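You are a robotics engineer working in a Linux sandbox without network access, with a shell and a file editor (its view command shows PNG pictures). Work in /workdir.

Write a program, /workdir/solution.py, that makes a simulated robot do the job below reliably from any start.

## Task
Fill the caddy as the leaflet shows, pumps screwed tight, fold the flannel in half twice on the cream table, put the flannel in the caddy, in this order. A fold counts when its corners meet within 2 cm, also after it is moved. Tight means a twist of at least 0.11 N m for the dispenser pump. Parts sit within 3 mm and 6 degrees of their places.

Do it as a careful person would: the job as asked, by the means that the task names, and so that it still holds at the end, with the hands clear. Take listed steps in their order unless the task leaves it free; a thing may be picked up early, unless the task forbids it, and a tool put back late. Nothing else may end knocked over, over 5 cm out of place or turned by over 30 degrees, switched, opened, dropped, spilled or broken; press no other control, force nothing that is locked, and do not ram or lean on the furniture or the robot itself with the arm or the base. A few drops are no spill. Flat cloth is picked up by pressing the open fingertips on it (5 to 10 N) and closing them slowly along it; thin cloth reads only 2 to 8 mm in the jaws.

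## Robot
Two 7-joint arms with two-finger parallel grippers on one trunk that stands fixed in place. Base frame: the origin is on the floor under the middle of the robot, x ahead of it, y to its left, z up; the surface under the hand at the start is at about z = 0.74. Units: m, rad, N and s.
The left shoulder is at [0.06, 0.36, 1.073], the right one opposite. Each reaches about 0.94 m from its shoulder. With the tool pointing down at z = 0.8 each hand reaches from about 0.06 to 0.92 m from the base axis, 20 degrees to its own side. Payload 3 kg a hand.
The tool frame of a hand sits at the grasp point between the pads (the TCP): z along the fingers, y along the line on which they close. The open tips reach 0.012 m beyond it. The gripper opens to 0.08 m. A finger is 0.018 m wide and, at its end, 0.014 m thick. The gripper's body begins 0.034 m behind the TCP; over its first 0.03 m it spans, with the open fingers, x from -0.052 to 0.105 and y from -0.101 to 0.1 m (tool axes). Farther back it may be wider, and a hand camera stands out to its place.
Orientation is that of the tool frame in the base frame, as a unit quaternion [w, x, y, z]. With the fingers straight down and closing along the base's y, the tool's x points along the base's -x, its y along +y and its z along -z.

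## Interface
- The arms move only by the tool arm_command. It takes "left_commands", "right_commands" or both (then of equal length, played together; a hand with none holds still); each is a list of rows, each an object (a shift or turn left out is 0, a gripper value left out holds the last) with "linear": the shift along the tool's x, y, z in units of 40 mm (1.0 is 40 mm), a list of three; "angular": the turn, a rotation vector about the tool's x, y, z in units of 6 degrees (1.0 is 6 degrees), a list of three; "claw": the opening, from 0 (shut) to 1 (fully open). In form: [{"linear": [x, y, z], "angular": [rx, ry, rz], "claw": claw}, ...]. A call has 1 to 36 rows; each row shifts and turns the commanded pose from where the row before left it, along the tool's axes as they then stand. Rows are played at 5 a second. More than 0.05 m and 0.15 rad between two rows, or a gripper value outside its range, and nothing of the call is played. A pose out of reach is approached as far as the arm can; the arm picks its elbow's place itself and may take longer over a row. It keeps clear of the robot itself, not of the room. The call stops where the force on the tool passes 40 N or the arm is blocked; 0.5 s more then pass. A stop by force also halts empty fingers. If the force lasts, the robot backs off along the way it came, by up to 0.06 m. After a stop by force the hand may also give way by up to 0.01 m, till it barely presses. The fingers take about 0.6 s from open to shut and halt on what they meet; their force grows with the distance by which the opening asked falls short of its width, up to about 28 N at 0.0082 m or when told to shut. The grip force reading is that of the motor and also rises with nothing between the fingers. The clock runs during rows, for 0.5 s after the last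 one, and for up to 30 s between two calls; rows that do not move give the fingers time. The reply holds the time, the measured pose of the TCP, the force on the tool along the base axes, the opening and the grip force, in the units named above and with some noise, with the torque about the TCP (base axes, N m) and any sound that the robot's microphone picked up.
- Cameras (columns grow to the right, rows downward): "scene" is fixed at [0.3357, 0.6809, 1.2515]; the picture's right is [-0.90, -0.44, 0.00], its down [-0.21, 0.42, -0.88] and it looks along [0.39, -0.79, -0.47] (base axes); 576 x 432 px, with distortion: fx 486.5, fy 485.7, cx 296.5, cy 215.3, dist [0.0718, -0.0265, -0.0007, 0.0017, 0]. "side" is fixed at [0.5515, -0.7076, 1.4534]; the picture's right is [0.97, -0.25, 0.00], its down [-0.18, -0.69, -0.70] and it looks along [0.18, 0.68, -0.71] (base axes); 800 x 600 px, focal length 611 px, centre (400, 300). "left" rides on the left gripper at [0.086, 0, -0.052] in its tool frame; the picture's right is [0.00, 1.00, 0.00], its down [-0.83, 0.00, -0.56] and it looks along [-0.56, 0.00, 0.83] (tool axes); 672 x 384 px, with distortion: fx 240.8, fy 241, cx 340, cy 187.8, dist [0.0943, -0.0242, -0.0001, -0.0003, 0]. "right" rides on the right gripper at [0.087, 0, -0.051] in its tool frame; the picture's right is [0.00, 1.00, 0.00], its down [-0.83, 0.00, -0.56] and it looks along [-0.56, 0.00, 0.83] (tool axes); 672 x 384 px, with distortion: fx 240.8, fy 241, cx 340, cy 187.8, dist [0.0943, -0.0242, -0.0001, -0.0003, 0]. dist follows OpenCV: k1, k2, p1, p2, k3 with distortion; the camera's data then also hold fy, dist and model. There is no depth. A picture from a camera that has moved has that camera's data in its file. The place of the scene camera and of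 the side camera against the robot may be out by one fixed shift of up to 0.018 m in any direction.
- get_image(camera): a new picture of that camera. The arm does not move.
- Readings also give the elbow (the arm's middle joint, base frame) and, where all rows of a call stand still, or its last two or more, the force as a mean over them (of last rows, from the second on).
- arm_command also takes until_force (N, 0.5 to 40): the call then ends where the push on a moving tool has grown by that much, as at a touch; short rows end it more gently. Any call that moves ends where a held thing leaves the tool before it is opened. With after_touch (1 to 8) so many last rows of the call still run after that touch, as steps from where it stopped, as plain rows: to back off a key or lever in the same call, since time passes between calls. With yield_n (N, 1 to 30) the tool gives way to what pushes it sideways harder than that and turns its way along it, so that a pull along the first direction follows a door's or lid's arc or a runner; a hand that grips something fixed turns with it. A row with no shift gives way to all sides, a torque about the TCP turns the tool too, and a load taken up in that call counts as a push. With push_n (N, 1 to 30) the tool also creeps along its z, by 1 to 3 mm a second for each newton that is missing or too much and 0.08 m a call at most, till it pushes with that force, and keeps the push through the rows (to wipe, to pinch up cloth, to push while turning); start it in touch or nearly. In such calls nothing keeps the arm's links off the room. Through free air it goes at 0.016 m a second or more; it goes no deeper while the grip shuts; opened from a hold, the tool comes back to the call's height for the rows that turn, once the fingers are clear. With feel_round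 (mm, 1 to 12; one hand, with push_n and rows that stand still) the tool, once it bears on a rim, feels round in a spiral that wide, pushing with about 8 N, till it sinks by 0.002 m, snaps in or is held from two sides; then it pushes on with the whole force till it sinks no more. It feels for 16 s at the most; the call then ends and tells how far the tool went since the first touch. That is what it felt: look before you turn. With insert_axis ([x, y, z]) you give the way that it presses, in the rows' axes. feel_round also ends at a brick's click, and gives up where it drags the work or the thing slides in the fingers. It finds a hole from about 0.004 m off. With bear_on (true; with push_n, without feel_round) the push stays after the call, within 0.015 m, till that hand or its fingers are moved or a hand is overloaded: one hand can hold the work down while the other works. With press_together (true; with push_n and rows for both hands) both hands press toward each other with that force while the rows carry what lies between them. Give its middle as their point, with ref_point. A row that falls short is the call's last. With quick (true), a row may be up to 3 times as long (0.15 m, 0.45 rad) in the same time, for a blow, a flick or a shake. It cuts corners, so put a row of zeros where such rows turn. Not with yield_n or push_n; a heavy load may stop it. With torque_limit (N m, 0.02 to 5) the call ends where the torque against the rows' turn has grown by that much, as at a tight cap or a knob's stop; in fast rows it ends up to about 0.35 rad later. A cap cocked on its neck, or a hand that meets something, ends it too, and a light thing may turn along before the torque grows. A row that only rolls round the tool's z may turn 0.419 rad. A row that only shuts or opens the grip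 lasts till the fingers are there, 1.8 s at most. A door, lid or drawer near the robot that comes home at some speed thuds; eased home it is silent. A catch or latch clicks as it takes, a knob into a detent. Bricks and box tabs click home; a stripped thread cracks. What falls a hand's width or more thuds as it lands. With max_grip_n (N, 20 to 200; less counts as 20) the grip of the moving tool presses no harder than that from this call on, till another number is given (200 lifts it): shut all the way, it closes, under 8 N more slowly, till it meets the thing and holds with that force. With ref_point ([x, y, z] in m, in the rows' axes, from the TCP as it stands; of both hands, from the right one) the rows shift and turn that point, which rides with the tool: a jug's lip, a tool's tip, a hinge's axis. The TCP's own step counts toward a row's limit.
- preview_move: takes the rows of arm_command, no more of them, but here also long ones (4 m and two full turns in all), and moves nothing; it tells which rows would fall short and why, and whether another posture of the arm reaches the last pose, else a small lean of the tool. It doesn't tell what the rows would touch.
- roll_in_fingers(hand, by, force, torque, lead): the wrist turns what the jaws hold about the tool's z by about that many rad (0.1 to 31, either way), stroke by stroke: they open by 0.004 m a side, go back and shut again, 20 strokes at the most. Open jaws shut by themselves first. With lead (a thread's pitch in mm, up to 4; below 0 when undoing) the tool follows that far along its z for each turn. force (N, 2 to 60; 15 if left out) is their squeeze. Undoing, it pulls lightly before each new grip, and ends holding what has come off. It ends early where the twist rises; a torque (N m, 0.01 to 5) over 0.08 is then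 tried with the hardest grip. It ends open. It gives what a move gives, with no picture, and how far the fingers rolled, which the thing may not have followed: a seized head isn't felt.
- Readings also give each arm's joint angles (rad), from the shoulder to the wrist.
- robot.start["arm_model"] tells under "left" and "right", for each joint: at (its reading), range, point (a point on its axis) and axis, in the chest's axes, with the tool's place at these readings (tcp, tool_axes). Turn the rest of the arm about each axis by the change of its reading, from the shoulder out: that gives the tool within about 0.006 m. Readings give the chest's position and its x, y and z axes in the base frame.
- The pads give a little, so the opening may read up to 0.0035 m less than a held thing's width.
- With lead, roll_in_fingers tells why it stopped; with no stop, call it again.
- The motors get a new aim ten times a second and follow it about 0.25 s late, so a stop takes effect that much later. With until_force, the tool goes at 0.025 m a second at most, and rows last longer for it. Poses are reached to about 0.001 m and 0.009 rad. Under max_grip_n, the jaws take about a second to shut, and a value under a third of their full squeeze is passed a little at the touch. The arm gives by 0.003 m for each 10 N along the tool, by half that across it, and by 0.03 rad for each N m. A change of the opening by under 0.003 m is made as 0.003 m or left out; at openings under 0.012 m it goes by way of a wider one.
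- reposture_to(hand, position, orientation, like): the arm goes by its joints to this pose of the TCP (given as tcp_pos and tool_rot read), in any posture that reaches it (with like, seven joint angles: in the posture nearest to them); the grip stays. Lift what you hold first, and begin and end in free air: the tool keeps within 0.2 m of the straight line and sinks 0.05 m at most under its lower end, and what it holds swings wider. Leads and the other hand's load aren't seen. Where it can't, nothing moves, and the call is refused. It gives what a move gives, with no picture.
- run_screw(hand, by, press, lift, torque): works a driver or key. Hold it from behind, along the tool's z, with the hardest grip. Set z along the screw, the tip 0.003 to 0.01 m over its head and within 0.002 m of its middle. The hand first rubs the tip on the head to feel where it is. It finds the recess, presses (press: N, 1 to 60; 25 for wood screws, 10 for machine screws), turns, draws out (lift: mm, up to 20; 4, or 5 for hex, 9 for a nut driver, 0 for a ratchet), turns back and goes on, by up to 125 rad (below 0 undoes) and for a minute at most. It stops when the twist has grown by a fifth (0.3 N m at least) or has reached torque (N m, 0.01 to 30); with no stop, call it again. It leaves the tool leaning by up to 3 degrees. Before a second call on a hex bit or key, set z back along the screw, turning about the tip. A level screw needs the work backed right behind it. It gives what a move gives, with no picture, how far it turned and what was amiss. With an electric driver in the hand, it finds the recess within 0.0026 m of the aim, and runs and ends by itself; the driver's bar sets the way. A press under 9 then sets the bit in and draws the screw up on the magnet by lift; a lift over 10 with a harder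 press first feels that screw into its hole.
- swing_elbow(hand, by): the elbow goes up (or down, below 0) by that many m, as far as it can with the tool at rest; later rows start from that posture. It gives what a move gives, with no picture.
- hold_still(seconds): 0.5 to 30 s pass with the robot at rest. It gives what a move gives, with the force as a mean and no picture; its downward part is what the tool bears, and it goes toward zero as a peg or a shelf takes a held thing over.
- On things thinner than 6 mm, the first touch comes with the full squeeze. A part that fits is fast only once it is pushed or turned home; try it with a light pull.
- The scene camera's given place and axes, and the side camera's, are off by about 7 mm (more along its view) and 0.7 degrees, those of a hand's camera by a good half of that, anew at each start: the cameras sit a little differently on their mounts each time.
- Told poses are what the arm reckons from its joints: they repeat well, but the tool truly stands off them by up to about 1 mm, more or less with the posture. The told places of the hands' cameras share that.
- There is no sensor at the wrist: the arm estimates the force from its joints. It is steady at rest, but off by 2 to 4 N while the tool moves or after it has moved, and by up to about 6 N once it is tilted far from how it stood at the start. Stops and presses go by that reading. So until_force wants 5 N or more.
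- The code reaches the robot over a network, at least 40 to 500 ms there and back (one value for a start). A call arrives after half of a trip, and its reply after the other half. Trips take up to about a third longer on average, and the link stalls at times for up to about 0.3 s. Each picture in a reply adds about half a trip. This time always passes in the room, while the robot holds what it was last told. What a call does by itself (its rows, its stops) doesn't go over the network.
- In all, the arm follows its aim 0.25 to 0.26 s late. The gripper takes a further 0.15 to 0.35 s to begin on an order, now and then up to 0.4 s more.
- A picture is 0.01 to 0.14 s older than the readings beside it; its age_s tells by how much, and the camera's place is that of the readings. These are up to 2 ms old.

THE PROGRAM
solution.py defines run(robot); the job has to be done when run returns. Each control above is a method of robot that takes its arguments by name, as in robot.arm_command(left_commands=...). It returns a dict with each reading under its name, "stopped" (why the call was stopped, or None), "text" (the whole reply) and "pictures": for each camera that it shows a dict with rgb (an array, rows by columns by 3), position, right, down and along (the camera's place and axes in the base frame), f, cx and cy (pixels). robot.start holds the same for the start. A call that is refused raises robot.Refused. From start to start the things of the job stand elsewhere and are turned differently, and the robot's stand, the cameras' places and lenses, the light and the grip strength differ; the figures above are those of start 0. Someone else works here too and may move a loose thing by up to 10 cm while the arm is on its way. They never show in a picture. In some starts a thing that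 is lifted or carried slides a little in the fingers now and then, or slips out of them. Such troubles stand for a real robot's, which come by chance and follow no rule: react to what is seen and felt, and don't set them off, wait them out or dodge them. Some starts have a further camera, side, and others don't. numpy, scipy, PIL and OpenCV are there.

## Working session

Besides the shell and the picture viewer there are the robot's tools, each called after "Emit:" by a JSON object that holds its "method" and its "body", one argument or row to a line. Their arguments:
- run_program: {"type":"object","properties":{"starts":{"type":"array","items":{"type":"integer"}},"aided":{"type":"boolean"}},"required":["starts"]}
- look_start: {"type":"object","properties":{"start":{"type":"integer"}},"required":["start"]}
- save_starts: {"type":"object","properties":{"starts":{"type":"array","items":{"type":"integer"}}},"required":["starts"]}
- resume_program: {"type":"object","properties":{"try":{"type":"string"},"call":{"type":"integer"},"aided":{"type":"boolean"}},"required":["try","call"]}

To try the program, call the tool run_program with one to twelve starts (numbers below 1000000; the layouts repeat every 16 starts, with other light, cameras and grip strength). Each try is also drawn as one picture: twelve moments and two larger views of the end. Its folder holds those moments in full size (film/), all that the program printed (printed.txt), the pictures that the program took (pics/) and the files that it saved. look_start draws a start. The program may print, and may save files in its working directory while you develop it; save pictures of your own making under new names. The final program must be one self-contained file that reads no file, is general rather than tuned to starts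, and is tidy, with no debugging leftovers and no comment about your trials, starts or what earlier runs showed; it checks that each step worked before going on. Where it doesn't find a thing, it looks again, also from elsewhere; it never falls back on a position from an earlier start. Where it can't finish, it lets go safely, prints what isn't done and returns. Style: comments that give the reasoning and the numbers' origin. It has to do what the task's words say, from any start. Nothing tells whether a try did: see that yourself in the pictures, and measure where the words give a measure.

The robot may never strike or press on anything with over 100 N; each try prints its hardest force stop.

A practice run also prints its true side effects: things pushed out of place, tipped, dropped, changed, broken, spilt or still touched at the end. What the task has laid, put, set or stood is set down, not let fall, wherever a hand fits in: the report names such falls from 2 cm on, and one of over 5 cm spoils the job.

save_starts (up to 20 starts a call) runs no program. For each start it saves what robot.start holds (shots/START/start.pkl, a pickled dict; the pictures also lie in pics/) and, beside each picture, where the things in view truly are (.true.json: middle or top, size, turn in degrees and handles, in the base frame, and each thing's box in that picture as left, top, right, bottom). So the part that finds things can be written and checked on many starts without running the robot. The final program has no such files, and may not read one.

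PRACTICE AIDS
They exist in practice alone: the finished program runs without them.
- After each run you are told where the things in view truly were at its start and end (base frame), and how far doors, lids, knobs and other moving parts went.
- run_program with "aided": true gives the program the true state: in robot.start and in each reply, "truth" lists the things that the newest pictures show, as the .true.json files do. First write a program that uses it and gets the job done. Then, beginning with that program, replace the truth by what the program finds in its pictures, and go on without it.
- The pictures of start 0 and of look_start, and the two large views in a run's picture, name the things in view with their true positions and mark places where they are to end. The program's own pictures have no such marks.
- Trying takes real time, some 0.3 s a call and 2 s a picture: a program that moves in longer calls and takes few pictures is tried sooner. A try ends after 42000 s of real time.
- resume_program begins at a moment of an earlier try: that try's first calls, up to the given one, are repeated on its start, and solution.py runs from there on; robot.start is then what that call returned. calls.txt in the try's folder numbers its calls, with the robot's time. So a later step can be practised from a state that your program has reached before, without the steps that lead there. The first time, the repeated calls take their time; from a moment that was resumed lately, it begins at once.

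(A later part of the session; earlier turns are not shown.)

```bash
cd /workdir; cat src/85_stowing.py src/90_run.py src/00_head.py
```

```text
# ---------------------------------------------------------------------------------------------
# Laying the folded flannel in the tray. A pinch from above would shift its four layers against each
# other. So it is slid part way over the table's edge and clamped by its faces, near the loose corners.
# ---------------------------------------------------------------------------------------------
BRINK = 0.551           # the x to which the fingertips go: 4 mm short of the table's rounded edge
OVERHANG = 0.034        # so much of the flannel is between the fingers then
CARRY_AT = 0.05         # the grip's distance from the loose corners
CARRY_Y = 0.05          # where along the table's edge that is done: both arms reach it, clear of the caddy
HALF = 0.071            # half the folded flannel's side
LOOSE_GRIP, LET_GO = 0.028, 0.036     # openings: the four layers are 0.024 thick


def clamping(xy, z, inward, lean):
    """The right hand's pose for the flannel's edge, given by the point between its fingertips."""
    pose = jaw(xy, z, inward, -1, lean)
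    return pose.shifted(-pose.R[:, 2] * TIP)


def near_edge(outline, inward):
    """The point of the folded flannel's near edge by which it is carried."""
    corner = outline.points[outline.farthest(inward - 135)]
    return outline.edge_point(corner, towards(inward + 90), CARRY_AT, -towards(inward))


class Stowing:
    """The left hand slides the flannel and the right one carries it."""

    def __init__(self, folding):
        self.folding, self.arms, self.scene = folding, folding.arms, folding.scene
        self.left, self.right = self.arms.hands

    def slide_to_brink(self, outline):
        """Fingertips that sink 7 mm into the stack press with some 4 N, and it follows them as a whole."""
        hand, inward = self.left, wrap(outline.yaw, 90)
        press = Pose([0.08, HALF - CARRY_AT, TABLE + TIP + 0.015], tool(-90))
        start = Pose.standing(*near_edge(outline, inward), inward, 0.0) @ press
        end = press.shifted([BRINK - OVERHANG, CARRY_Y, 0.0])
        self.folding.check_room(hand, start, 0.04)
        hand.travel(start.shifted(UP * 0.025), 0.04)
        self.arms.insist(hand.move(start, speed=0.04, settle=2, pressing=True)
                         and hand.move(end, speed=0.05, turn=2, settle=1, pressing=True))
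        hand.move(end.shifted(UP * 0.03), speed=0.1)
        hand.travel(REST['left'])

    def clamp(self, lean):
        """Come in level round the overhang, close loosely on it, and tip up to `lean` before shutting.
        Till then the layers are free to slide, and they slide back alike when let go at that lean."""
        hand = self.right
        hand.travel(jaw([BRINK - OVERHANG, CARRY_Y], TABLE + 0.12, 0, -1))
        x, y = near_edge(Outline(hand.look(), 4 * LAYER), 0)
        if abs(BRINK - x - OVERHANG) > 0.008 or abs(y - CARRY_Y) > 0.03:
            raise Trouble("the flannel does not jut out over the table's edge as it should")
        clear = [jaw([0.48, y], 0.86, 0, -1, 10), jaw([0.47, y], 0.75, 0, -1, 90)]
        # The overhang droops, so the lower finger comes in 4 cm under the table's top and scoops it up.
        scoop = [clamping([BRINK, y], z, 0, 90) for z in np.linspace(TABLE - 0.002, TABLE + 0.012, 6)]
        arrived = (hand.move(*clear) and hand.move(scoop[0], speed=0.1, settle=1)
                   and self.arms.play({hand: scoop[1:]}, np.linspace(WIDE, LOOSE_GRIP, 6)[1:])
                   and hand.move(clamping([BRINK + 0.003, y], TABLE + 0.016, 0, lean), turn=6))
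        if arrived:
            hand.grip(0.0)
        if not arrived or hand.width < 4 * HELD:
            self.back_off()
            hand.move(clear[0])
            raise Trouble("the flannel's edge could not be taken")
        self.folding.holders = [hand]

    def carry(self, poses, **options):
        self.folding.carry([{self.right: pose} for pose in poses], 4, **options)

    def back_off(self):
        """Open a little and draw the fingers lengthwise off the edge, which then falls flat."""
        hand, self.folding.holders = self.right, []
        hand.grip(LET_GO)
        hand.move(hand.pose.shifted(hand.pose.R[:, 2] * -0.05), speed=0.05)

    def laying(self, middle, inward, lean):
        """Poses that touch the hanging flannel down on its far side and draw it back till it lies flat
        round `middle`. On the way it settles 8 mm to the right. They lean more where they must to reach."""
        edge = middle - towards(inward) * HALF - towards(inward + 90) * (HALF - CARRY_AT - 0.008)
        return [next(filter(self.right.reaches, (clamping(edge + towards(inward) * ahead, TABLE + FLOOR + above, inward, more)
                                                 for more in range(lean, 50, 2))), None)
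                for ahead, above in ((0.135, 0.2), (0.135, 0.14), (0.13, 0.112), (0.062, 0.068), (0.036, 0.032))]

    def way_into_tray(self):
        """The lean, and the laying, that keep the hand off the pumps and their holder. The tray has 2 cm
        to spare on each side; half of that may be used. Under 20 degrees the lowest layer is held ever shorter."""
        caddy, ways = self.scene.caddy.pose, []
        for lean, x, y, turn in itertools.product(range(20, -1, -4), (0, -0.008), (0, 0.008), (0, -6, 6)):
            way = self.laying(caddy.points([TRAY_X + x, y, 0.0])[:2], caddy.yaw + 90 + turn, lean)
            if all(way):
                poses = [*along(way[0], way[1:] + [way[-1].shifted(way[-1].R[:, 2] * -0.05)])]
                room = min(self.scene.room(pose.points(gripper(LET_GO))) for pose in poses)
                ways.append((3000 * max(0.008 - room, 0) - lean + 200 * (y - x) + abs(turn) / 3, room, lean, way))
        _, room, lean, way = min(ways, key=lambda way: way[0], default=(0, 0, 0, None))
        if room <= 0:
            raise Trouble('the hand has no room over the tray')
        return lean, way

    def stow(self):
        hand, outline = self.right, self.folding.fold()
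        self.scene.relocate(self.scene.caddy)
        if self.scene.caddy.under(at(outline.middle, TABLE)):     # an interrupted attempt has left it there
            return
        self.slide_to_brink(outline)
        lean, way = self.way_into_tray()
        self.clamp(lean)
        # The hand follows the flannel's far side as it lifts, so that this isn't dragged over the edge.
        self.carry([jaw([x, hand.pose.p[1]], z, 0, -1, lean * share)
                    for x, z, share in ((0.565, 0.8, 0.8), (0.61, 0.87, 0.3), (0.63, 0.93, 0.0))], speed=0.1)
        # At 1.04 m its lower edge passes over the pumps.
        over = hand.leaning(at(way[0].xy, 1.04), heading(-way[0].R[:, 0]))
        self.carry([hand.pose.raised_to(1.04), over, *way[:2]], speed=0.15, settle=2)
        self.carry(way[2:], speed=0.07, settle=1)
        self.back_off()

    def check_in_tray(self):
        caddy = self.scene.caddy.pose
        outline = Outline(self.scene.view(caddy.points([TRAY_X, 0.0, 0.0])[:2], 0), FLOOR + 4 * LAYER)
        if dist(outline.middle, caddy.points([TRAY_X, 0.0, 0.0])[:2]) > 0.035 or outline.sides[1] > 0.19:
            raise Trouble('the flannel does not lie neatly in the tray')


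# ---------------------------------------------------------------------------------------------
# The job
# ---------------------------------------------------------------------------------------------
def run(robot):
    arms = Arms(robot)
    scene = Scene(arms.right)
    filling, folding = Filling(arms, scene), Folding(arms, scene)
    stowing = Stowing(folding)

    def look_round():
        folding.keep_clear(folding.overview())
        scene.calibrate()
        scene.survey()
        scene.calibrate_by_caddy(arms.left)

    # The leaflet's order: the soap, both bottles, both pumps. The far pump goes first, so that the
    # near one isn't in the hand's way.
    rigid = [('find the things', look_round)]
    rigid += [(f'put the {part.body.name} in its pocket', functools.partial(filling.put_in, part))
              for part in (scene.soap, scene.wash, scene.lotion)]
    rigid += [(f'screw a pump onto the {bottle.body.name}', functools.partial(filling.fit_pump, bottle))
              for bottle in (scene.lotion, scene.wash)]
    steps = [(name, step, filling.recover, filling.set_back, 7) for name, step in rigid]
    steps += [('make room beside the caddy', filling.make_room, filling.recover, filling.set_back, 4),
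              ('fold the flannel twice', folding.fold, folding.put_down, folding.put_down, 7),
              ('slide the caddy back', filling.put_back, filling.recover, filling.set_back, 4),
              ('lay the flannel in the caddy', stowing.stow, folding.put_down, folding.put_down, 4),
              ('see it lie neatly there', stowing.check_in_tray, folding.put_down, folding.put_down, 1)]

    for done, (_, step, recover, let_go, tries) in enumerate(steps):
        try:
            retried(step, recover, tries)
        except (Trouble, robot.Refused) as trouble:
            print(f'Stopped: {trouble}. Not done:', '; '.join(name for name, *_ in steps[done:]))
            with contextlib.suppress(Trouble, robot.Refused):
                let_go()
            break
    for hand in arms.hands:
        with contextlib.suppress(Trouble, robot.Refused):
            hand.travel(REST[hand.name])
"""Fill the basin caddy as its leaflet shows, fold the flannel twice and lay it in the tray."""
import collections
import contextlib
import functools
import heapq
import itertools
import math

import cv2
import numpy as np
from scipy.optimize import least_squares
from scipy.spatial.transform import Rotation


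class Trouble(Exception):
    """A step can't be completed."""


def retried(step, recover, tries):
    """Run a step; after a trouble, recover and run it again."""
    for attempt in range(tries):
        try:
            if attempt:
                recover()
            return step()
        except Trouble as trouble:
            if attempt == tries - 1:
                raise
            print('Trying again:', trouble)
```

```bash
cd /workdir; cat src/50_motion.py src/10_geometry.py
```

```text
# ---------------------------------------------------------------------------------------------
# Moving the arms
# ---------------------------------------------------------------------------------------------
WIDE = 0.08                          # the gripper's full opening
TIP = 0.012                          # how far the fingertips reach beyond the TCP
ROW_SHIFT, ROW_TURN = 0.048, 8.0     # just under a row's limits of 0.05 m and 0.15 rad
EYE, EYE_AXIS = np.array([0.086, 0.0, -0.052]), unit([-0.56, 0.0, 0.83])
EYE_TILT = 34.0                      # the angle between the camera's axis and the fingers
# The hand above the fingers: its slim body, the box on its back and the camera on its stalk.
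HAND_BODY = np.vstack([shell([-0.032, -0.103, -0.09], [0.032, 0.103, -0.034]),
                       shell([-0.052, -0.045, -0.11], [-0.032, 0.045, -0.05]),
                       shell([0.04, -0.02, -0.09], [0.106, 0.02, -0.034])])
CRUISE = TABLE + 0.15                # over all that stands on the table: a fitted pump is 0.135 high


@functools.lru_cache(maxsize=32)
def gripper(opening):
    """Points all over the hand, in the tool's frame. Above the pads the fingers splay outward."""
    y = opening / 2
    finger = np.vstack([shell([-0.009, y, -0.012], [0.009, y + 0.015, TIP]),
                        shell([-0.012, y + 0.005, -0.034], [0.012, y + 0.026, -0.012])])
    return np.vstack([finger, finger * [1, -1, 1], HAND_BODY])


def viewpoint(target, yaw, tilt, distance, roll=0.0):
    """The hand's pose that has its camera look at the target along `yaw`, `tilt` off the vertical."""
    R = tool(yaw, tilt - EYE_TILT)
    sight = R @ EYE_AXIS
    R = rotation(sight * math.radians(roll)) @ R
    return Pose(target - distance * sight - R @ EYE, R)


class Hand:
    """One arm with its gripper and camera, as last read."""

    def __init__(self, arms, name):
        self.arms, self.name = arms, name
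        start = arms.robot.start
        self.shoulder = np.add(start['chest position'], start['arm_model'][name]['point'][1])
        self.mount, self.cream = np.zeros(6), None
        self.read(start)

    def read(self, reply):
        w, x, y, z = reply[self.name + '_tool_rot']
        self.pose = Pose(reply[self.name + '_tcp_pos'], Rotation.from_quat([x, y, z, w]).as_matrix())
        self.aim = self.pose
        self.width = reply[self.name + '_grip_width']
        self.force = np.array(reply[self.name + '_contact_force'])

    def outward(self, p):
        return heading(np.subtract(p[:2], self.shoulder[:2]))

    def stretch(self, pose):
        """From shoulder to wrist. By arm_model the wrist is 0.207 behind the TCP and 0.088 aside."""
        z = pose.R[:, 2]
        arm = pose.p - 0.207 * z - self.shoulder
        return math.hypot(arm @ z, np.linalg.norm(arm - (arm @ z) * z) - 0.088)

    def twist(self, pose):
        """The hand's yaw against the arm, which is what the last joint has to give."""
        z = pose.R[:, 2]
        upright = rotation(np.cross(z, -UP) / np.sinc(math.acos(np.clip(-z[2], -1, 1)) / math.pi)) @ pose.R
        return wrap(heading(-upright[:, 0]) - self.outward(pose.p))

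    def reaches(self, pose):
        # The elbow's stop leaves 0.70 m to the wrist. The last joint gives 119 degrees toward the
        # arm's own side and 209 the other way.
        inward = self.twist(pose) * -np.sign(self.shoulder[1])
        return self.stretch(pose) < 0.697 and -113 < inward < 150

    def leaning(self, p, yaw, toward=None, least=0.0):
        """The pose at p with the least lean that is within the arm's reach."""
        toward = self.outward(p) if toward is None else toward
        for lean in np.arange(least, 60.0, 2.0):
            pose = Pose(p, tool(yaw, lean, toward))
            if self.stretch(pose) < 0.695:
                break
        return pose

    def move(self, *poses, **options):
        return self.arms.move({self: poses}, **options)

    def route(self, start, end):
        """The poses that lead from one to the other; a wide turn must go the way the wrist can."""
        twists = self.twist(start), self.twist(end)
        middle = (start.p + end.p) / 2
        turn = [self.leaning(middle, self.outward(middle) + np.mean(twists))]
        return turn * int(np.ptp(twists) > 140) + [end]

    def overhead(self, pose):
        """The pose raised till the whole hand is at cruising height, as near as the arm reaches."""
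        pose = pose.shifted(UP * max(0.0, CRUISE - pose.points(gripper(WIDE))[:, 2].min()))
        while self.stretch(pose) > 0.695:
            pose = pose.shifted(at(towards(self.outward(pose.p)) * -0.003, 0.0))
        return pose

    def travel(self, pose, opening=WIDE):
        """Go up, across and down to a pose with the empty hand; the fingers move only once it is up."""
        up, over = self.overhead(self.pose), self.overhead(pose)
        if dist(up.p, self.pose.p) > 0.002:
            self.arms.insist(self.move(up))
        self.arms.insist(self.move(*self.route(up, over), pose, opening=opening, settle=1))

    def grip(self, opening):
        self.arms.grip([self], opening)

    def look(self):
        picture = self.arms.robot.get_image(camera=self.name)['pictures'][self.name]
        shot = Shot(picture, self.pose, self.width, self.mount, self.cream)
        self.cream = shot.cream if self.cream is None else self.cream
        return shot


class Arms:
    """Turns poses into rows of arm_command and keeps the readings."""

    def __init__(self, robot):
        self.robot, self.stopped = robot, None
        self.left, self.right = self.hands = Hand(self, 'left'), Hand(self, 'right')

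    def call(self, control, **arguments):
        reply = getattr(self.robot, control)(**arguments)
        self.stopped = reply.get('stopped')
        for hand in self.hands:
            hand.read(reply)
        return reply

    def play(self, paths, openings, pressing=False, **options):
        """Play one pose and one opening (or None) a row for each hand. Tells whether they arrived.

        Rows count from the commanded pose. In free air that is the measured one; a hand that
        is `pressing` stands off it by what the arm gives, so its aim is remembered.
        """
        for first in range(0, len(openings), 36):
            commands = {}
            for hand, path in paths.items():
                rows, before = [], hand.aim
                for pose, opening in zip(path[first:first + 36], openings[first:first + 36]):
                    row = {'linear': (before.local(pose.p) / 0.04).tolist(),
                           'angular': (rotvec(before.R.T @ pose.R) / math.radians(6)).tolist()}
                    rows.append(row if opening is None else {**row, 'claw': float(np.clip(opening / WIDE, 0, 1))})
                    before = pose
                commands[hand.name + '_commands'] = rows
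            ends = {hand: path[:first + 36][-1] for hand, path in paths.items()}
            self.call('arm_command', **commands, **options)
            if self.stopped or any(dist(hand.pose.p, end.p) > 0.009 or hand.pose.angle_to(end) > 5
                                   for hand, end in ends.items()):
                return False
            for hand, end in ends.items():
                hand.aim = end if pressing else hand.pose
        return True

    def move(self, routes, speed=0.24, turn=ROW_TURN, opening=None, settle=0, **options):
        """Go straight from pose to pose, all hands in step."""
        paths = {hand: [hand.aim] for hand in routes}
        for stage in zip(*routes.values()):
            legs = [(hand, path[-1], pose) for (hand, path), pose in zip(paths.items(), stage)]
            count = math.ceil(max(max(dist(a.p, b.p) / min(speed / 5, ROW_SHIFT), a.angle_to(b) / turn, 1e-6)
                                  for _, a, b in legs))
            for hand, a, b in legs:
                paths[hand] += [a.between(b, k / count) for k in range(1, count + 1)]
        paths = {hand: path[1:] + path[-1:] * settle for hand, path in paths.items()}
        return self.play(paths, [opening] * len(next(iter(paths.values()))), **options)

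    def insist(self, arrived):
        if not arrived:
            raise Trouble(self.stopped or 'an arm fell short of its aim')

    def grip(self, hands, opening):
        aims = [hand.aim for hand in hands]
        self.play({hand: [hand.aim] for hand in hands}, [opening])
        if not self.stopped:
            for hand, aim in zip(hands, aims):
                hand.aim = aim


# ---------------------------------------------------------------------------------------------
# Geometry. Lengths are in m; headings, yaws and leans are in degrees.
# ---------------------------------------------------------------------------------------------
TABLE = 0.74
UP = np.array([0.0, 0.0, 1.0])


def unit(v):
    return np.asarray(v, float) / np.linalg.norm(v)


def heading(v):
    return math.degrees(math.atan2(v[1], v[0]))


def towards(angle):
    return np.array([math.cos(math.radians(angle)), math.sin(math.radians(angle))])


def wrap(angle, period=360.0):
    return (angle + period / 2) % period - period / 2


def at(xy, z):
    return np.array([xy[0], xy[1], z])


def dist(a, b):
    return float(np.linalg.norm(np.subtract(a, b)))


def rotation(vector):
    return Rotation.from_rotvec(vector).as_matrix()


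def rotvec(matrix):
    return Rotation.from_matrix(matrix).as_rotvec()


def yawed(angle):
    (c, s) = towards(angle)
    return np.array([[c, -s, 0.0], [s, c, 0.0], [0.0, 0.0, 1.0]])


def tipped(lean, toward):
    """The turn that swings a thing's lower end by `lean` toward the heading `toward`."""
    return rotation(at(towards(toward - 90), 0.0) * math.radians(lean))


def tool(yaw=0.0, lean=0.0, toward=None):
    """Fingers down, the hand's camera looking along `yaw`; then the fingers lean `toward`."""
    return tipped(lean, yaw if toward is None else toward) @ yawed(yaw) @ np.diag([-1.0, 1.0, -1.0])


def box_corners(low, high):
    return np.array(list(itertools.product(*zip(low, high))), float)


class Pose:
    """A place and an orientation."""

    def __init__(self, p, R):
        self.p, self.R = np.array(p, float), np.array(R, float)

    @classmethod
    def standing(cls, x, y, yaw, z=TABLE):
        return cls([x, y, z], yawed(yaw))

    def __matmul__(self, other):
        return Pose(self.points(other.p), self.R @ other.R)

    def points(self, local):
        return np.asarray(local, float) @ self.R.T + self.p

    def local(self, points):
        return (np.asarray(points, float) - self.p) @ self.R

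    def inverse(self):
        return Pose(-self.p @ self.R, self.R.T)

    def shifted(self, by):
        return Pose(self.p + by, self.R)

    def raised_to(self, z):
        return Pose(at(self.p, z), self.R)

    def turned(self, angle):
        return Pose(self.p, self.R @ yawed(angle))

    def nudged(self, step):
        """Shifted by step[:3] and turned by step[3:] (rad), both along its own axes."""
        return self @ Pose(step[:3], rotation(step[3:]))

    def between(self, other, share):
        return Pose(self.p + (other.p - self.p) * share,
                    self.R @ rotation(rotvec(self.R.T @ other.R) * share))

    def angle_to(self, other):
        return math.degrees(np.linalg.norm(rotvec(self.R.T @ other.R)))

    @property
    def xy(self):
        return self.p[:2]

    @property
    def yaw(self):
        return heading(self.R[:, 0])
```

```bash
cd /workdir; cat src/45_outline.py src/30_pictures.py; cat dev/spy.py; cat dev/e23.py
```

```text
# ---------------------------------------------------------------------------------------------
# The flannel's outline
# ---------------------------------------------------------------------------------------------
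SIDE, LAYER = 0.277, 0.006      # the flannel's side and thickness, as measured
PITCH = 0.002                   # the spacing of an outline's points


class Outline:
    """The flannel's border on the table: points running anticlockwise, and which were really seen."""

    def __init__(self, shot, height=LAYER):
        found = blobs(grown(grown(shot.mask('pink'), 1), -1) & shot.table_mask(0.08), 400)
        if not found:
            raise Trouble('the flannel is not in view')
        uv = max(cv2.findContours(found[0].astype(np.uint8), cv2.RETR_EXTERNAL, cv2.CHAIN_APPROX_NONE)[0], key=len)[:, 0]
        seen = shot.inside(uv) & ~grown(shot.fingers, 3)[uv[:, 1], uv[:, 0]]
        uv = sum(np.roll(uv, k, axis=0) for k in range(-2, 3)) / 5
        low, high = (shot.on_level(uv, z)[:, :2] for z in (TABLE, TABLE + height))
        if cv2.contourArea(low.astype(np.float32), oriented=True) < 0:
            low, high, seen = low[::-1], high[::-1], seen[::-1]
        # Of a side that faces the camera the foot is seen against the table, else the upper edge.
        along = np.roll(low, -4, axis=0) - np.roll(low, 4, axis=0)
        facing = (along[:, ::-1] * [1, -1] * (shot.camera.xy - low)).sum(1) > 0
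        points = np.where(facing[:, None], low, high)
        way = np.r_[0, np.cumsum(np.linalg.norm(np.diff(points, axis=0), axis=1))]
        picks = np.searchsorted(way, np.arange(0, way[-1], PITCH))
        self.points, self.seen = points[picks], seen[picks]
        moments = cv2.moments(self.points.astype(np.float32) * 1000)
        self.area = moments['m00'] / 1e6
        self.middle = np.array([moments['m10'], moments['m01']]) / max(moments['m00'], 1e-6) / 1000
        _, sides, self.yaw = cv2.minAreaRect(self.points.astype(np.float32) * 1000)
        self.sides = np.sort(sides) / 1000

    def stretch(self, start, first, last):
        """The points from `first` to `last` m along the border from the point with index `start`."""
        return self.points[(start + np.arange(round(first / PITCH), round(last / PITCH) + 1)) % len(self.points)]

    def farthest(self, angle):
        """The index of the point that lies farthest toward this heading."""
        return int(np.argmax(np.where(self.seen, self.points @ towards(angle), -np.inf)))

    def tips(self):
        """The border's points (index, angle, heading inward) where it bends by 55 degrees or more."""
        arms = [np.roll(self.points, k, axis=0) - self.points for k in (-15, 15)]
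        ahead, behind = (np.degrees(np.arctan2(arm[:, 1], arm[:, 0])) for arm in arms)
        angles = np.where(self.seen, (behind - ahead) % 360, 360.0)
        sharpest = angles == np.min([np.roll(angles, k) for k in range(-15, 16)], axis=0)
        found = np.flatnonzero(sharpest & (angles > 35) & (angles < 125))
        return [(k, angles[k], ahead[k] + angles[k] / 2) for k in found]

    def corner(self, angle, reach=0.05):
        """The corner toward this heading, where the lines of its two hems cross, and how far the
        border is from being such a square corner (m)."""
        start = self.farthest(angle)
        lines, fault = [], 0.0
        for run in (self.stretch(start, -reach, -0.008), self.stretch(start, 0.008, reach)):
            normal = np.linalg.svd(run - run.mean(0))[2][1]
            lines.append((normal, normal @ run.mean(0)))
            fault = max(fault, np.abs((run - run.mean(0)) @ normal).max())
        skew = abs(lines[0][0] @ lines[1][0])
        if skew > 0.6:
            return self.points[start], reach
        crossing = np.linalg.solve(*map(np.array, zip(*lines)))
        fault = max(fault, dist(crossing, self.points[start]) - 0.002, skew * reach / 2)
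        return (crossing if fault < 0.006 else self.points[start]), fault

    def bow(self, first, last):
        """How far the border between two of its points strays from the straight line."""
        run = self.stretch(first, 0.0, (last - first) % len(self.points) * PITCH)
        return float(np.abs((run - run[0]) @ towards(heading(run[-1] - run[0]) + 90)).max())

    def edge_point(self, corner, direction, distance, outward):
        """The border's outermost point about so far from a corner along an edge."""
        offsets = self.points[self.seen] - corner
        near = offsets[np.abs(offsets @ direction - distance) < 0.015]
        if not len(near):
            raise Trouble("the flannel's edge is not in view")
        return corner + direction * distance + outward * (near @ outward).max()


def lower_corner(shot, toward_crease, inward):
    """From a hand that holds a flap: the lower layer's corner on its side.

    The lower hem's foot is seen on the table. The flap's side stands in the upright plane through
    that line, so sight lines are cut with the plane and only those near the table are kept.
    """
    outline = Outline(shot, 0.0)
    u, v = towards(toward_crease), towards(inward)
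    points = outline.points[outline.seen]
    corner = points[np.argmin(points @ (u + 3 * v))]
    along, across = (points - corner) @ u, (points - corner) @ v
    foot = (along > 0.02) & (along < 0.1) & (np.abs(across) < 0.025)
    if foot.sum() < 20:
        raise Trouble('the lower hem is not in view')
    slope, offset = np.polyfit(along[foot], across[foot], 1)
    u, v = unit(u + slope * v), unit(v - slope * u)
    eye = shot.camera.xy
    share = ((corner - eye) @ v + offset) / np.maximum((points - eye) @ v, 1e-3)
    cut = eye + (points - eye) * share[:, None]
    low = np.abs((shot.camera.p[2] - TABLE) * (1 - share)) < 0.008
    return u * np.min((cut @ u)[low], initial=corner @ u + 0.02) + v * (corner @ v + offset)


# ---------------------------------------------------------------------------------------------
# Pictures
# ---------------------------------------------------------------------------------------------
# Colours are judged against the cream table in the same picture, which takes out exposure and
# colour cast: (log red/green, log blue/green) gives a hue (from, to) and a least strength.
HUES = {'wood': (-85, -25, 0.18), 'pink': (-12, 70, 0.11), 'purple': (36, 88, 0.16),
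        'blue': (94, 150, 0.15), 'green': (165, 245, 0.09)}
# Where things may be: the table top inside its wooden rim (x from, x to, y from, y to).
TOP = (0.578, 1.25, -0.648, 0.608)


def blobs(mask, least):
    """The connected parts of a mask with at least so many pixels, largest first."""
    _, labels, stats, _ = cv2.connectedComponentsWithStats(mask.astype(np.uint8), connectivity=4)
    order = 1 + np.argsort(-stats[1:, cv2.CC_STAT_AREA])
    return [labels == k for k in order if stats[k, cv2.CC_STAT_AREA] >= least]


def grown(mask, pixels):
    size = 2 * abs(pixels) + 1
    disc = cv2.getStructuringElement(cv2.MORPH_ELLIPSE, (size, size))
    return (cv2.dilate if pixels > 0 else cv2.erode)(mask.astype(np.uint8), disc) > 0


def pick(image, uv):
    return image[np.round(uv[:, 1]).astype(int), np.round(uv[:, 0]).astype(int)]


def sample(image, uv):
    uv = np.clip(uv, -10.0, 2000.0).astype(np.float32)
    flat = uv.reshape(-1, 1, 2) if uv.ndim == 2 else uv
    values = cv2.remap(image, flat[..., 0], flat[..., 1], cv2.INTER_LINEAR)
    return values.reshape(uv.shape[:-1] + image.shape[2:])


class Shot:
    """A hand camera's picture. `mount` is that camera's offset from its told place (see nudged)."""

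    def __init__(self, picture, hand, opening, mount, cream=None):
        self.rgb = np.asarray(picture['rgb'])[..., :3].astype(np.float32)
        self.size = self.rgb.shape[:2]
        axes = np.array([picture['right'], picture['down'], picture['along']], float).T
        self.told = Pose(picture['position'], Rotation.from_matrix(axes).as_matrix())
        self.focal = np.array([picture['f'], picture.get('fy', picture['f'])], float)
        self.centre = np.array([picture['cx'], picture['cy']], float)
        self.dist = np.array(picture.get('dist', np.zeros(5)), float)
        self.hand, self.opening = hand, opening
        self.remount(mount)
        self.fingers = self.finger_mask()
        self.judge_colours(cream)

    def remount(self, mount):
        self.camera = self.told.nudged(np.asarray(mount, float))

    def project(self, points, camera=None):
        c = (camera or self.camera).local(points)
        # Points far outside the view are kept outside: the lens's polynomial would fold them back.
        depth = np.maximum(c[..., 2], 0.4 * np.hypot(c[..., 0], c[..., 1]) + 1e-6)
        x, y = c[..., 0] / depth, c[..., 1] / depth
        k1, k2, p1, p2, k3 = self.dist
        r2 = np.minimum(x * x + y * y, 3.0)
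        g = 1 + r2 * (k1 + r2 * (k2 + r2 * k3))
        return np.stack([x * g + 2 * p1 * x * y + p2 * (r2 + 2 * x * x),
                         y * g + p1 * (r2 + 2 * y * y) + 2 * p2 * x * y], -1) * self.focal + self.centre

    def on_level(self, uv, z):
        """Where the sight lines through these pixels meet the height z."""
        matrix = np.array([[self.focal[0], 0, self.centre[0]], [0, self.focal[1], self.centre[1]], [0, 0, 1]])
        flat = cv2.undistortPoints(np.asarray(uv, float).reshape(-1, 1, 2), matrix, self.dist)[:, 0]
        rays = np.c_[flat, np.ones(len(flat))] @ self.camera.R.T
        along = (z - self.camera.p[2]) / np.minimum(rays[:, 2], -1e-3)
        return (self.camera.p + rays * along[:, None]).reshape(np.shape(uv)[:-1] + (3,))

    def inside(self, uv, margin=2):
        return ((uv >= margin) & (uv < np.array(self.size[::-1]) - 1 - margin)).all(-1)

    def outline(self, points):
        """The mask of the convex body with these corners."""
        points = np.asarray(points, float)
        if len(points) <= 8:
            # Midpoints too, since the lens bends long edges.
            points = ((points[:, None] + points[None]) / 2).reshape(-1, 3)
        mask = np.zeros(self.size, np.uint8)
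        hull = cv2.convexHull(np.round(self.project(points) * 16).astype(np.int32))
        cv2.fillConvexPoly(mask, hull, 1, shift=4)
        return mask > 0

    def finger_mask(self):
        """Pads and the links behind them, which splay outward."""
        mask = np.zeros(self.size, bool)
        for side in (-1, 1):
            y = self.opening / 2
            pad = box_corners([-0.009, y + 0.001, -0.012], [0.009, y + 0.015, 0.012])
            link = np.vstack([box_corners([-0.009, y + 0.005, -0.012], [0.009, y + 0.016, 0.008]),
                              box_corners([-0.012, y + 0.006, -0.045], [0.014, y + 0.03, -0.03])])
            for part in (pad, link):
                mask |= self.outline(self.hand.points(part * [1, side, 1]))
        return grown(mask, 3)

    def judge_colours(self, earlier):
        xs, ys = np.meshgrid(np.arange(0.59, 1.0, 0.006), np.arange(TOP[2], TOP[3], 0.006))
        uv = self.project(np.stack([xs, ys, 0 * xs + TABLE], -1).reshape(-1, 3))
        uv = uv[self.inside(uv)].astype(int)
        uv = uv[~self.fingers[uv[:, 1], uv[:, 0]]]
        seen = self.rgb[uv[:, 1], uv[:, 0]] if len(uv) > 50 else self.rgb.reshape(-1, 3)
        if earlier is not None:
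            # A camera keeps its colour cast, so an earlier picture tells which tints can be table.
            like = np.ptp(np.log((seen + 4) / (earlier + 4)), axis=1) < 0.11
            seen = seen[like] if like.sum() > 30 else seen
        # In this mix the table is lighter than bottles, wood and even the sheen of the flannel.
        mix = seen @ [-0.5, 1.0, 0.0]
        low, high = np.percentile(mix, [75, 97])
        cream = np.median(seen[(mix >= low) & (mix <= high)], axis=0)
        # Where the table is burnt out, only its dimmer parts show its true tint.
        dimmer = seen[(mix > 0.7 * high) & (seen.max(1) < 250)]
        self.cream = cream = np.median(dimmer, axis=0) if cream.max() >= 250 and len(dimmer) > 15 else cream
        self.tone = self.rgb / cream
        # Blue is the last to burn out; a lighter pixel is judged against the table as it looks when that light.
        smooth = cv2.GaussianBlur(self.rgb, (0, 0), 0.8)
        logs = np.log((smooth + 4) / (np.minimum(cream * np.maximum(smooth[..., 2:] / cream[2], 1.0), 255.0) + 4))
        red, blue = logs[..., 0] - logs[..., 1], logs[..., 2] - logs[..., 1]
        light, strength, hue = logs[..., 1], np.hypot(red, blue), np.degrees(np.arctan2(blue, red))
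        self.masks = {colour: ((hue - start) % 360 < end - start) & (strength > least)
                      for colour, (start, end, least) in HUES.items()}
        self.masks.update(black=(light < -1.25) & (strength < 0.28), cream=(light > -0.3) & (strength < 0.08))

    def mask(self, colour):
        return self.masks[colour] & ~self.fingers

    def table_mask(self, margin=0.0):
        """The pixels that look at the table top, or at most `margin` past its edge."""
        rows, columns = np.mgrid[0:self.size[0]:4, 0:self.size[1]:4]
        ground = self.on_level(np.stack([columns + 1.5, rows + 1.5], -1), TABLE)
        within = ((ground[..., :2] + margin > TOP[::2]) & (ground[..., :2] - margin < TOP[1::2])).all(-1)
        return cv2.resize(within.astype(np.uint8), self.size[::-1], interpolation=cv2.INTER_NEAREST) > 0

    def from_above(self, image, low, high, z, cell):
        """The picture redrawn as a map of the level z: rows run along x, columns along y."""
        xs, ys = np.meshgrid(np.arange(low[0], high[0], cell), np.arange(low[1], high[1], cell), indexing='ij')
        return sample(image.astype(np.float32), self.project(np.stack([xs, ys, 0 * xs + z], -1)))


# ---- dev harness: logs calls, saves pictures, keeps truth
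import pickle, time, traceback
_log=open('log.txt','w')
np.set_printoptions(precision=4,suppress=True,linewidth=200)
def log(*a,**k): print(*a,file=_log,flush=True,**k)
class Spy:
    def __init__(s,robot):
        s.r=robot; s.start=robot.start; s.Refused=robot.Refused; s.last=dict(robot.start); s.truth=robot.start.get('truth'); s.n=0; s.tag=None; s.k=0; s.calls=open('rows.txt','w')
    def __getattr__(s,name):
        f=getattr(s.r,name)
        def g(**kw):
            s.k+=1
            try: rep=f(**kw)
            except s.Refused as e: log('REFUSED',name,str(e)[:200]); raise
            s.last.update({k:v for k,v in rep.items() if k!='pictures'})
            if rep.get('truth'): s.truth=rep['truth']
            if name=='get_image':
                cam=kw['camera']; d=dict(rep['pictures'][cam]); d['readings']={k:v for k,v in s.last.items() if k not in('text','arm_model','pictures')}; d['cam']=cam
                d['rgb']=np.asarray(d['rgb']).astype(np.uint8); s.n+=1
                tag=s.tag or '%03d'%s.n; s.tag=None
                pickle.dump(d,open(f'shot_{tag}.pkl','wb')); log(f'#{s.k} shot',tag,cam)
            elif name!='preview_move':
                l=s.last; ex=[x for x in rep['text'].split('\n') if x and not x.startswith(('left_','right_','chest','time','truth','stops so far')) and 'joints allow' not in x]
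                hs=[h for h in('left','right') if h+'_commands' in kw or kw.get('hand')==h]
                print(f"#{s.k} t={l['time']:.1f} {name[:4]}",*[f"{h[0]}{len(kw.get(h+'_commands',[]))} p={l[h+'_tcp_pos']} F={l[h+'_contact_force']} w={l[h+'_grip_width']} g={l[h+'_gripper_force']} j={l[h+'_joint angles']}" for h in hs],' '.join(ex)[:300],file=s.calls,flush=True)
                if ex: log(f"#{s.k} t={l['time']:.1f}",' '.join(ex)[:170])
            return rep
        return g
    def things(s):
        t=s.truth or []
        return t['things'] if isinstance(t,dict) and 'things' in t else t
    def thing(s,name): return [t for t in s.things() if t['name']==name and 'centre' in t]
    def cloth(s,tag=''):
        t=s.thing('flannel')
        if t:
            if tag: log(tag,'cloth',t[0]['own_corners'],'open',t[0]['lies_open'],'top',t[0]['top_z'],f"#{s.k} t={s.last['time']}")
            return np.array(t[0]['own_corners'])
def start_number():
    import os
    try: return int(os.getcwd().split('start')[-1].split('_')[0])
    except ValueError: return 0
# ---- cloth trials: fold, low views, unfold on purpose, fold again
def gaps(c): return np.round(sorted(np.linalg.norm((c[i]-c[j])[:2])*1000 for i in range(4) for j in range(i))).astype(int).tolist()
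def lc(*a,f=lower_corner): r=f(*a); log('  lower corner',r); S.cloth('  '); return r
lower_corner=lc
def low_views(F,o,tag):
    hand=F.left; inward=wrap(o.yaw,90); corner=o.points[o.farthest(inward-135)]; log('CORNER',tag,corner.round(4).tolist(),round(inward,1))
    for yaw in(-25,-65):
        p=viewpoint(at(corner,TABLE+0.013),inward+yaw,80,0.12)
        hand.travel(p) if yaw==-25 else hand.move(p,settle=1); S.tag='%s_%d'%(tag,-yaw); hand.look()
    return gaps(S.cloth('fold'))[-1]
def unfold(F,o,var):
    hand=F.left; inward=wrap(o.yaw,90); corner=o.points[o.farthest(inward-135)]
    for h in(0.019,0.016,0.013):
        p=Pose(at(corner+towards(inward+45)*0.04,TABLE+TIP+h),tool(inward+45))
        hand.travel(p.raised_to(0.81),0.035); hand.move(p,speed=0.04,settle=1,pressing=True); f=hand.force
        F.arms.play({hand: [p.shifted(UP * 0.0003 * (k % 2)) for k in range(8)]},[*np.linspace(0.035, 0.0, 7)[1:], None, None], pressing=True)
        hand.move(p.shifted(UP*0.04),speed=0.08,settle=1); log('TRY',h,f,hand.width)
        if hand.width>HELD: break
    F.holders=[hand]; F.folds=0; F.last_y=LINE
    if var==0: way=((0.72,LINE+0.3,1.16,30),(0.67,LINE+0.2,0.96,60),(0.645,LINE+0.09,0.82,80),(0.66,LINE-0.11,0.765,100))
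    elif var==1: way=((0.7,LINE+0.1,1.16,45),(0.82,LINE+0.22,1.1,0),(0.7,LINE+0.3,0.9,-30),(0.645,LINE+0.27,0.79,0),(0.645,LINE+0.195,0.765,30),(0.645,LINE+0.09,0.765,80),(0.66,LINE-0.11,0.765,100))
    else: way=((0.66,LINE+0.1,0.9,20),(0.66,LINE+0.33,0.85,-20),(0.645,LINE+0.33,0.78,0),(0.645,LINE+0.195,0.765,30),(0.645,LINE+0.09,0.765,80),(0.66,LINE-0.11,0.765,100))
    F.carry([{hand: hand.pose.raised_to(CRUISE)}]+[{hand: hand.leaning([x,y,z],yaw)} for x,y,z,yaw in way], speed=0.15); F.open_up(0.06)
STARTS=[0,4,5,16,20,21,32,36,37,48,52,53]
def run(robot):
    globals()['S']=Spy(robot); A=Arms(S); sc=Scene(A.right); F=Folding(A,sc); t0=time.time(); k=STARTS.index(start_number()); out=[]; var=(k+k//3)%3; log('VAR',var)
    try:
        F.keep_clear(F.overview()); sc.calibrate(); sc.calibrate_by_caddy(A.left); pickle.dump({h.name:h.mount for h in A.hands},open('mounts.pkl','wb')); sc.heaps=[]
        ns=F.next_step
        def next_step(o): r=ns(o); S.cloth('fold1' if F.folds==1 else 'step'); log('STEP',r.__name__,S.n); return r
        F.next_step=next_step
        o=retried(F.fold,F.put_down,2); out.append(low_views(F,o,'a')); sc.heaps=[]
        unfold(F,o,var); F.steps=[]; log('UNFOLDED')
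        o=retried(F.fold,F.put_down,1); out.append(low_views(F,o,'b'))
    except Exception as e: log(traceback.format_exc()); print('EXC',str(e)[:80])
    print(var,out,[s.__name__[:4] for s in F.steps],round(time.time()-t0))
```

```bash
cd /workdir; cat dev/e22.py; cat dev/r3.py; cat dev/off.py; cat /tmp/v10.py; cat /tmp/v9.py; cat /tmp/t14.py; cat /tmp/ed1.py
```

```text
# ---- release variants from a resumed state (before the last move of the second fold)
def gaps(c): return np.round(sorted(np.linalg.norm((c[i]-c[j])[:2])*1000 for i in range(4) for j in range(i))).astype(int).tolist()
def stage(h,tag):
    S.tag=tag; s=h.look(); c=S.cloth(); log(tag,h.pose.p.round(4),h.width,c is not None and np.round((c[:3]-c[3])*1000).astype(int).tolist()); return s
def resumed(robot,src):
    globals()['S']=Spy(robot); st=dict(robot.start); st.setdefault('arm_model',pickle.load(open('/workdir/shots/4/start.pkl','rb'))['arm_model']); st.setdefault('chest position',[0,0,1.073]); S.start=st
    A=Arms(S); M=pickle.load(open('/workdir/runs/%s/mounts.pkl'%src,'rb'))
    for h in A.hands: h.mount=M[h.name]
    return A
def low_views(A,F):
    hand=A.left; o=F.overview(); c=S.cloth('fold'); log('gaps',gaps(c),np.round((c[:3]-c[3])*1000).astype(int).tolist()); inward=wrap(o.yaw,90); corner=o.points[o.farthest(inward-135)]
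    for yaw in(-20,-70):
        hand.travel(viewpoint(at(corner,TABLE+0.012),inward+yaw,76,0.12)); stage(hand,'low%d'%-yaw)
    hand.travel(REST['left']); return gaps(c)[-1]
def run(robot):
    A=resumed(robot,'035_start20'); F=Folding(A,Scene(A.right)); F.folds=2; F.last_y=0.07; hand=A.left
    try:
        inward=heading(-hand.pose.R[:,0])-90; ahead,back=towards(inward+90),-towards(inward); right=np.array([0.5945,0.0075])
        hand.move(jaw(right+back*0.044+ahead*0.058,0.785,inward,-1),speed=0.06,settle=1); F.let_go({hand: inward + 180}, 0.055, 0.7); hand.move(hand.pose.shifted(at(-back * 0.02, 0.05)), speed=0.08)
        for i,(inset,op,h) in enumerate(((0.04,0.035,0.019),(0.04,0.035,0.016),(0.04,0.035,0.013),(0.04,0.035,0.010))):
            o=F.overview() if i==0 else Outline(hand.look(),4*LAYER); inward=wrap(o.yaw,90); corner=o.points[o.farthest(inward-135)]
            p=Pose(at(corner+towards(inward+45)*inset,TABLE+TIP+h),tool(inward+45))
            hand.travel(p.raised_to(0.81),op); hand.move(p,speed=0.04,settle=2,pressing=True); f=hand.force
            A.play({hand: [p.shifted(UP * 0.0003 * (k % 2)) for k in range(8)]},[*np.linspace(op, 0.0, 7)[1:], None, None], pressing=True)
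            hand.move(p.shifted(UP*0.04),speed=0.08,settle=1); log('TRY',h,f); stage(hand,'p%d'%i); S.cloth('up')
            if hand.width>HELD: break
            hand.travel(Pose(at(o.middle-[0.04,0],0.95),tool()))
        way = ([0.62, LINE + 0.27, 1.1], [0.68, LINE + 0.2, 0.93], [0.74, LINE + 0.09, 0.82], [0.82, LINE - 0.03, 0.775])
        F.carry([{hand: hand.pose.raised_to(CRUISE)}] + [{hand: hand.leaning(p, 0)} for p in way[:1]], speed=0.15,settle=2); stage(hand,'hang'); S.cloth('hang')
        F.carry([{hand: hand.leaning(p, 0)} for p in way[1:]], speed=0.15); hand.grip(0.06); F.folds=0; F.last_y=LINE+0.1
        S.tag='laid'; F.overview(); S.cloth('laid')
    except Exception as e: log(traceback.format_exc()); print('EXC',str(e)[:80])
# ---- instrumented full run
NAMES={'caddy':'caddy','soap':'soap bar','hand wash':'hand wash bottle','hand lotion':'hand lotion bottle','pump holder':'pump holder','pump':'dispenser pump'}
def err(thing,pose=None):
    pose=pose or thing.pose; b=thing.body
    if pose is None: return b.name+' None'
    c=pose.points([0,-0.007,-0.0095] if b is PUMP else [0,0,b.corners[:,2].max()/2]); ts=S.thing(NAMES[b.name])
    if not ts: return b.name+' at %s y%.0f'%(c.round(3),pose.yaw)
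    t=min(ts,key=lambda t:dist(t['centre'],c)); e=(c-np.array(t['centre']))*1000
    return '%s e=%.1f,%.1f,%.1f y%.1f tilt %s/%.1f'%(b.name,*e,wrap(pose.yaw-t['yaw'],b.symmetry),t.get('tilt'),math.degrees(math.acos(min(1,pose.R[2,2]))))
def now(): return '#%d t=%.0f'%(S.k,S.last['time'])
def spy_on(cls,name,after,before=None):
    f=getattr(cls,name)
    def g(self,*a,**k):
        if before: before(self,*a,**k)
        try: r=f(self,*a,**k)
        except Trouble as e:
            if not getattr(e,'told',0): log('  !',name,e,now()); e.told=1
            raise
        after(self,r,*a,**k); return r
    g.__name__=name; setattr(cls,name,g)
def gaps(c): return np.round(sorted(np.linalg.norm((c[i]-c[j])[:2])*1000 for i in range(4) for j in range(i))).astype(int).tolist()
SUMMARY=[]
def cloth_note(tag,o=None):
    c=S.cloth(tag)
    if tag=='over2' and c is not None: SUMMARY[:]=[gaps(c)[-1]]
    log(tag,now(),'gaps',c is not None and gaps(c),o and ('sides',o.sides,'area %.4f'%o.area,'folds',folds_in(o),o.middle)); return c
def instrument():
    f0=align
    def al(body,pose,shots,others=(),frame=None,ways=ON_TABLE,**k):
        p,q=f0(body,pose,shots,others,frame,ways,**k); al.all.append(round(q,2))
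        if 'mount' in k: log('  mount q%.2f'%q,k['mount'])
        return p,q
    al.all=[]; globals()['align']=al
    spy_on(Scene,'best_fit',lambda s,r,t,st,sh,*a: log('  fit',r,sorted(al.all)[-3:],t.pose is not None and ('a%.2f '%agreement(t.body,t.pose,sh,s.known(t))+err(t))),lambda *a:al.all.clear())
    spy_on(Scene,'survey',lambda s,r: log('survey',*[err(t) for t in s.things],now(),sep='\n  '))
    spy_on(Scene,'calibrate_by_caddy',lambda s,r,h: pickle.dump({'right':s.hand.mount,'left':h.mount},open('mounts.pkl','wb')))
    spy_on(Filling,'refit_in_hand',lambda s,r,sh,any_way: log('  jaws',al.all,s.was,'->',err(s.carried.thing)),lambda s,sh,any_way:(al.all.clear(),setattr(s,'was',err(s.carried.thing))))
    spy_on(Filling,'move_to',lambda s,r,t,*a: log('moved',t.body.name,now()),lambda s,t,r,*a: log('move',t.body.name,'cost %.0f w %.3f op %.3f pick'%(r.cost,r.width,r.opening),(t.pose@r.held.inverse()).p,round(s.hand.twist(t.pose@r.held.inverse())),round(tilt_of(t.pose@r.held.inverse())),'put',round(s.hand.twist(r.goal@r.held.inverse())),round(tilt_of(r.goal@r.held.inverse())),now()))
    spy_on(Filling,'slide',lambda s,r,g,P: log('slid',r,'grip',g.p,round(g.yaw),round(tilt_of(g)),'miss',(s.scene.caddy.pose.xy-P[-1].xy).round(3),round(s.scene.caddy.pose.yaw-P[-1].yaw),'to',P[-1].xy,round(P[-1].yaw),now()))
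    spy_on(Filling,'descend',lambda s,r,p,f: log('  descend',r,'dz %.1f'%(1000*(s.hand.pose.p[2]-p.p[2])),'w',s.hand.width,s.hand.force,now()))
    spy_on(Filling,'screw',lambda s,r,*a,**k: log('screw',r,s.hand.pose.p,now()))
    for n in('put_in','fit_pump','make_room','put_back','recover'): spy_on(Filling,n,lambda s,r,*a,n=n: log('DONE',n,*[x.body.name for x in a],now()))
    spy_on(Filling,'seen_down',lambda s,r,p,b: log('pump end',r,err(p),err(b),'spout %.0f'%wrap(p.pose.yaw-s.scene.caddy.pose.yaw),[t for t in S.thing('dispenser pump') if dist(t['centre'],p.middle)<0.04]))
    spy_on(Filling,'drag',lambda s,r,t: log('dragged',r,t.body.name,now()))
    spy_on(Filling,'straddle',lambda s,r,p,b: log('straddled',now()))
    spy_on(Folding,'overview',lambda s,r: cloth_note('over%d'%s.folds,r))
    for n in('drag_out','lay_anew','spread','first_fold','second_fold','put_down'): spy_on(Folding,n,lambda s,r,*a,n=n: log('DONE',n,now()))
    spy_on(Folding,'pinch',lambda s,r,sp,l: log('  pinched',l,[h.width for h in sp],now()))
    for n in('slide_to_brink','clamp','back_off','stow'): spy_on(Stowing,n,lambda s,r,*a,n=n: log('DONE',n,*[x for x in a if type(x) is int],s.right.width,now()))
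    def ne(o,i,f=near_edge): r=f(o,i); log('  near edge',r); S.cloth('  edge'); return r
    globals()['near_edge']=ne
    spy_on(Stowing,'check_in_tray',lambda s,r: SUMMARY.append((lambda c:c is not None and gaps(c)[-1])(cloth_note('end'))))
    def lc(*a,f=lower_corner): r=f(*a); log('  lower corner',r); S.cloth('  '); return r
    globals()['lower_corner']=lc
_run=run
def run(robot):
    global S
    S=Spy(robot); t0=time.time(); instrument(); k=start_number()
    try: _run(S)
    except Exception as e: log(traceback.format_exc()); print('EXC',str(e)[:80])
    print(SUMMARY,round(time.time()-t0),S.last['time'])
import sys,glob,pickle,os,time; sys.path.insert(0,'/workdir/dev')
for f in sorted(glob.glob('/workdir/src/[0-9]*.py')): exec(compile(open(f).read(),f,'exec'))
from mont import mont
np.set_printoptions(precision=2,suppress=True,linewidth=200)
def load(f,mount=np.zeros(6)):
    d=pickle.load(open(f,'rb')); r=d['readings']; h=d['cam']; q=r[h+'_tool_rot']
    s=Shot(d,Pose(r[h+'_tcp_pos'],Rotation.from_quat(list(q[1:])+[q[0]]).as_matrix()),r[h+'_grip_width'],mount); s.raw=d; return s
def runs(n): return sorted(glob.glob(f'/workdir/runs/{n}_start*'),key=lambda d:int(d.split('start')[1]))
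def bgr(s): return s.rgb[:,:,::-1].astype(np.uint8).copy()
COL={'wood':(0,128,255),'pink':(180,105,255),'purple':(160,0,128),'blue':(255,0,0),'green':(0,200,0),'black':(0,0,0),'cream':(255,255,255)}
def seg(s):
    im=np.full(s.size+(3,),128,np.uint8)
    for k,c in COL.items(): im[s.mask(k)]=c
    im[s.fingers]=bgr(s)[s.fingers]; return im
def save(ims,cols,w,labels=None): cv2.imwrite('/workdir/v/a.png',mont(ims,cols,w,labels))
MOUNTS=pickle.load(open('/workdir/dev/mounts.pkl','rb')) if os.path.exists('/workdir/dev/mounts.pkl') else {}
def cload(f):
    k=int(f.split('_start')[1].split('/')[0]); s=load(f)
    if k in MOUNTS: s.remount(MOUNTS[k][s.raw['cam']])
    return s
def draw(s,fits,scale=3,crop=None,pad=25,others=()):
    im=cv2.resize(bgr(s),None,fx=scale,fy=scale,interpolation=cv2.INTER_CUBIC); U=[]
    for body,pose in fits:
        loc,n,ch=edge_points(s,body,pose,others); uv=s.project(pose.points(loc)); U.append(s.project(pose.points(body.corners)))
        for u in uv: cv2.circle(im,tuple(np.round(((u+0.5)*scale-0.5)*4).astype(int)),4,(0,0,255),-1,cv2.LINE_AA,2)
    if crop:
        U=np.vstack(U); c=(U.min(0)+U.max(0))/2; r=np.ptp(U,axis=0).max()/2+pad; r=min(r,190); c=np.clip(c,r,np.array(s.size[::-1])-r)
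        im=im[int((c[1]-r)*scale):int((c[1]+r)*scale),int((c[0]-r)*scale):int((c[0]+r)*scale)]
    return im
from off import *
ims=[];lab=[]
for d in runs(sys.argv[1]):
    for t in('a_25','a_65'):
        s=load(f'{d}/shot_{t}.pkl'); im=bgr(s); m=s.mask('pink'); e=m&~grown(m,-1); im[e]=(0,255,255)
        ims.append(im[::-1,::-1][130:260,250:420]); lab.append(d[23:]+' '+t)
save(ims,6,300,lab)
from off import *
import re
ims=[];lab=[]
for d in runs(sys.argv[1]):
    L=open(d+'/log.txt').read(); L=L[L.find('UNFOLDED'):] if 'UNFOLDED' in L else ''
    for name,n in re.findall(r'STEP (\S+) (\d+)',L)[:int(sys.argv[2])]:
        ims.append(bgr(load(f'{d}/shot_{int(n):03d}.pkl'))[:260,160:510]); lab.append(d[23:]+' '+name)
save(ims,6,260,lab)
from off import *
import re
for d in runs(sys.argv[1]):
    L=open(d+'/log.txt').read()
    C=lambda t:[np.array(eval(m)) for m in re.findall(r'^'+t+r' cloth (\[\[.*\]\])',L,re.M)]
    F=lambda c,yaw=0:' '.join('%4d%4d'%tuple(x) for x in np.round((c[:3,:2]-c[3,:2])@yawed(yaw)[:2,:2]*1000))
    for a,f in zip(C('fold1'),C('fold')):
        o=np.argsort(-f[:,2]); f=f[o]; a=a[o]
        print('%3s L%4d%4d R%4d%4d |'%(d[23:],*np.round((a[1]-a[0])[:2]*1000),*np.round((a[2]-a[3])[:2]*1000)),F(f),'z',np.round((f[:2,2]-f[3,2])*1000).astype(int),'x %.3f'%f[3,0],re.findall('VAR (\d)',L),re.findall(r'TRY (\S+) \[.*\] (\S+)',L))
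import re
def sub(f,a,b,n=1):
    s=open('/workdir/src/'+f).read(); assert s.count(a)>=1,(f,a); assert n!=1 or s.count(a)==1,(f,a,s.count(a)); open('/workdir/src/'+f,'w').write(s.replace(a,b))
def cut(f,a,b,new):
    s=open('/workdir/src/'+f).read(); i=s.index(a); j=s.index(b,i) if b else len(s); open('/workdir/src/'+f,'w').write(s[:i]+new+s[j:])
```

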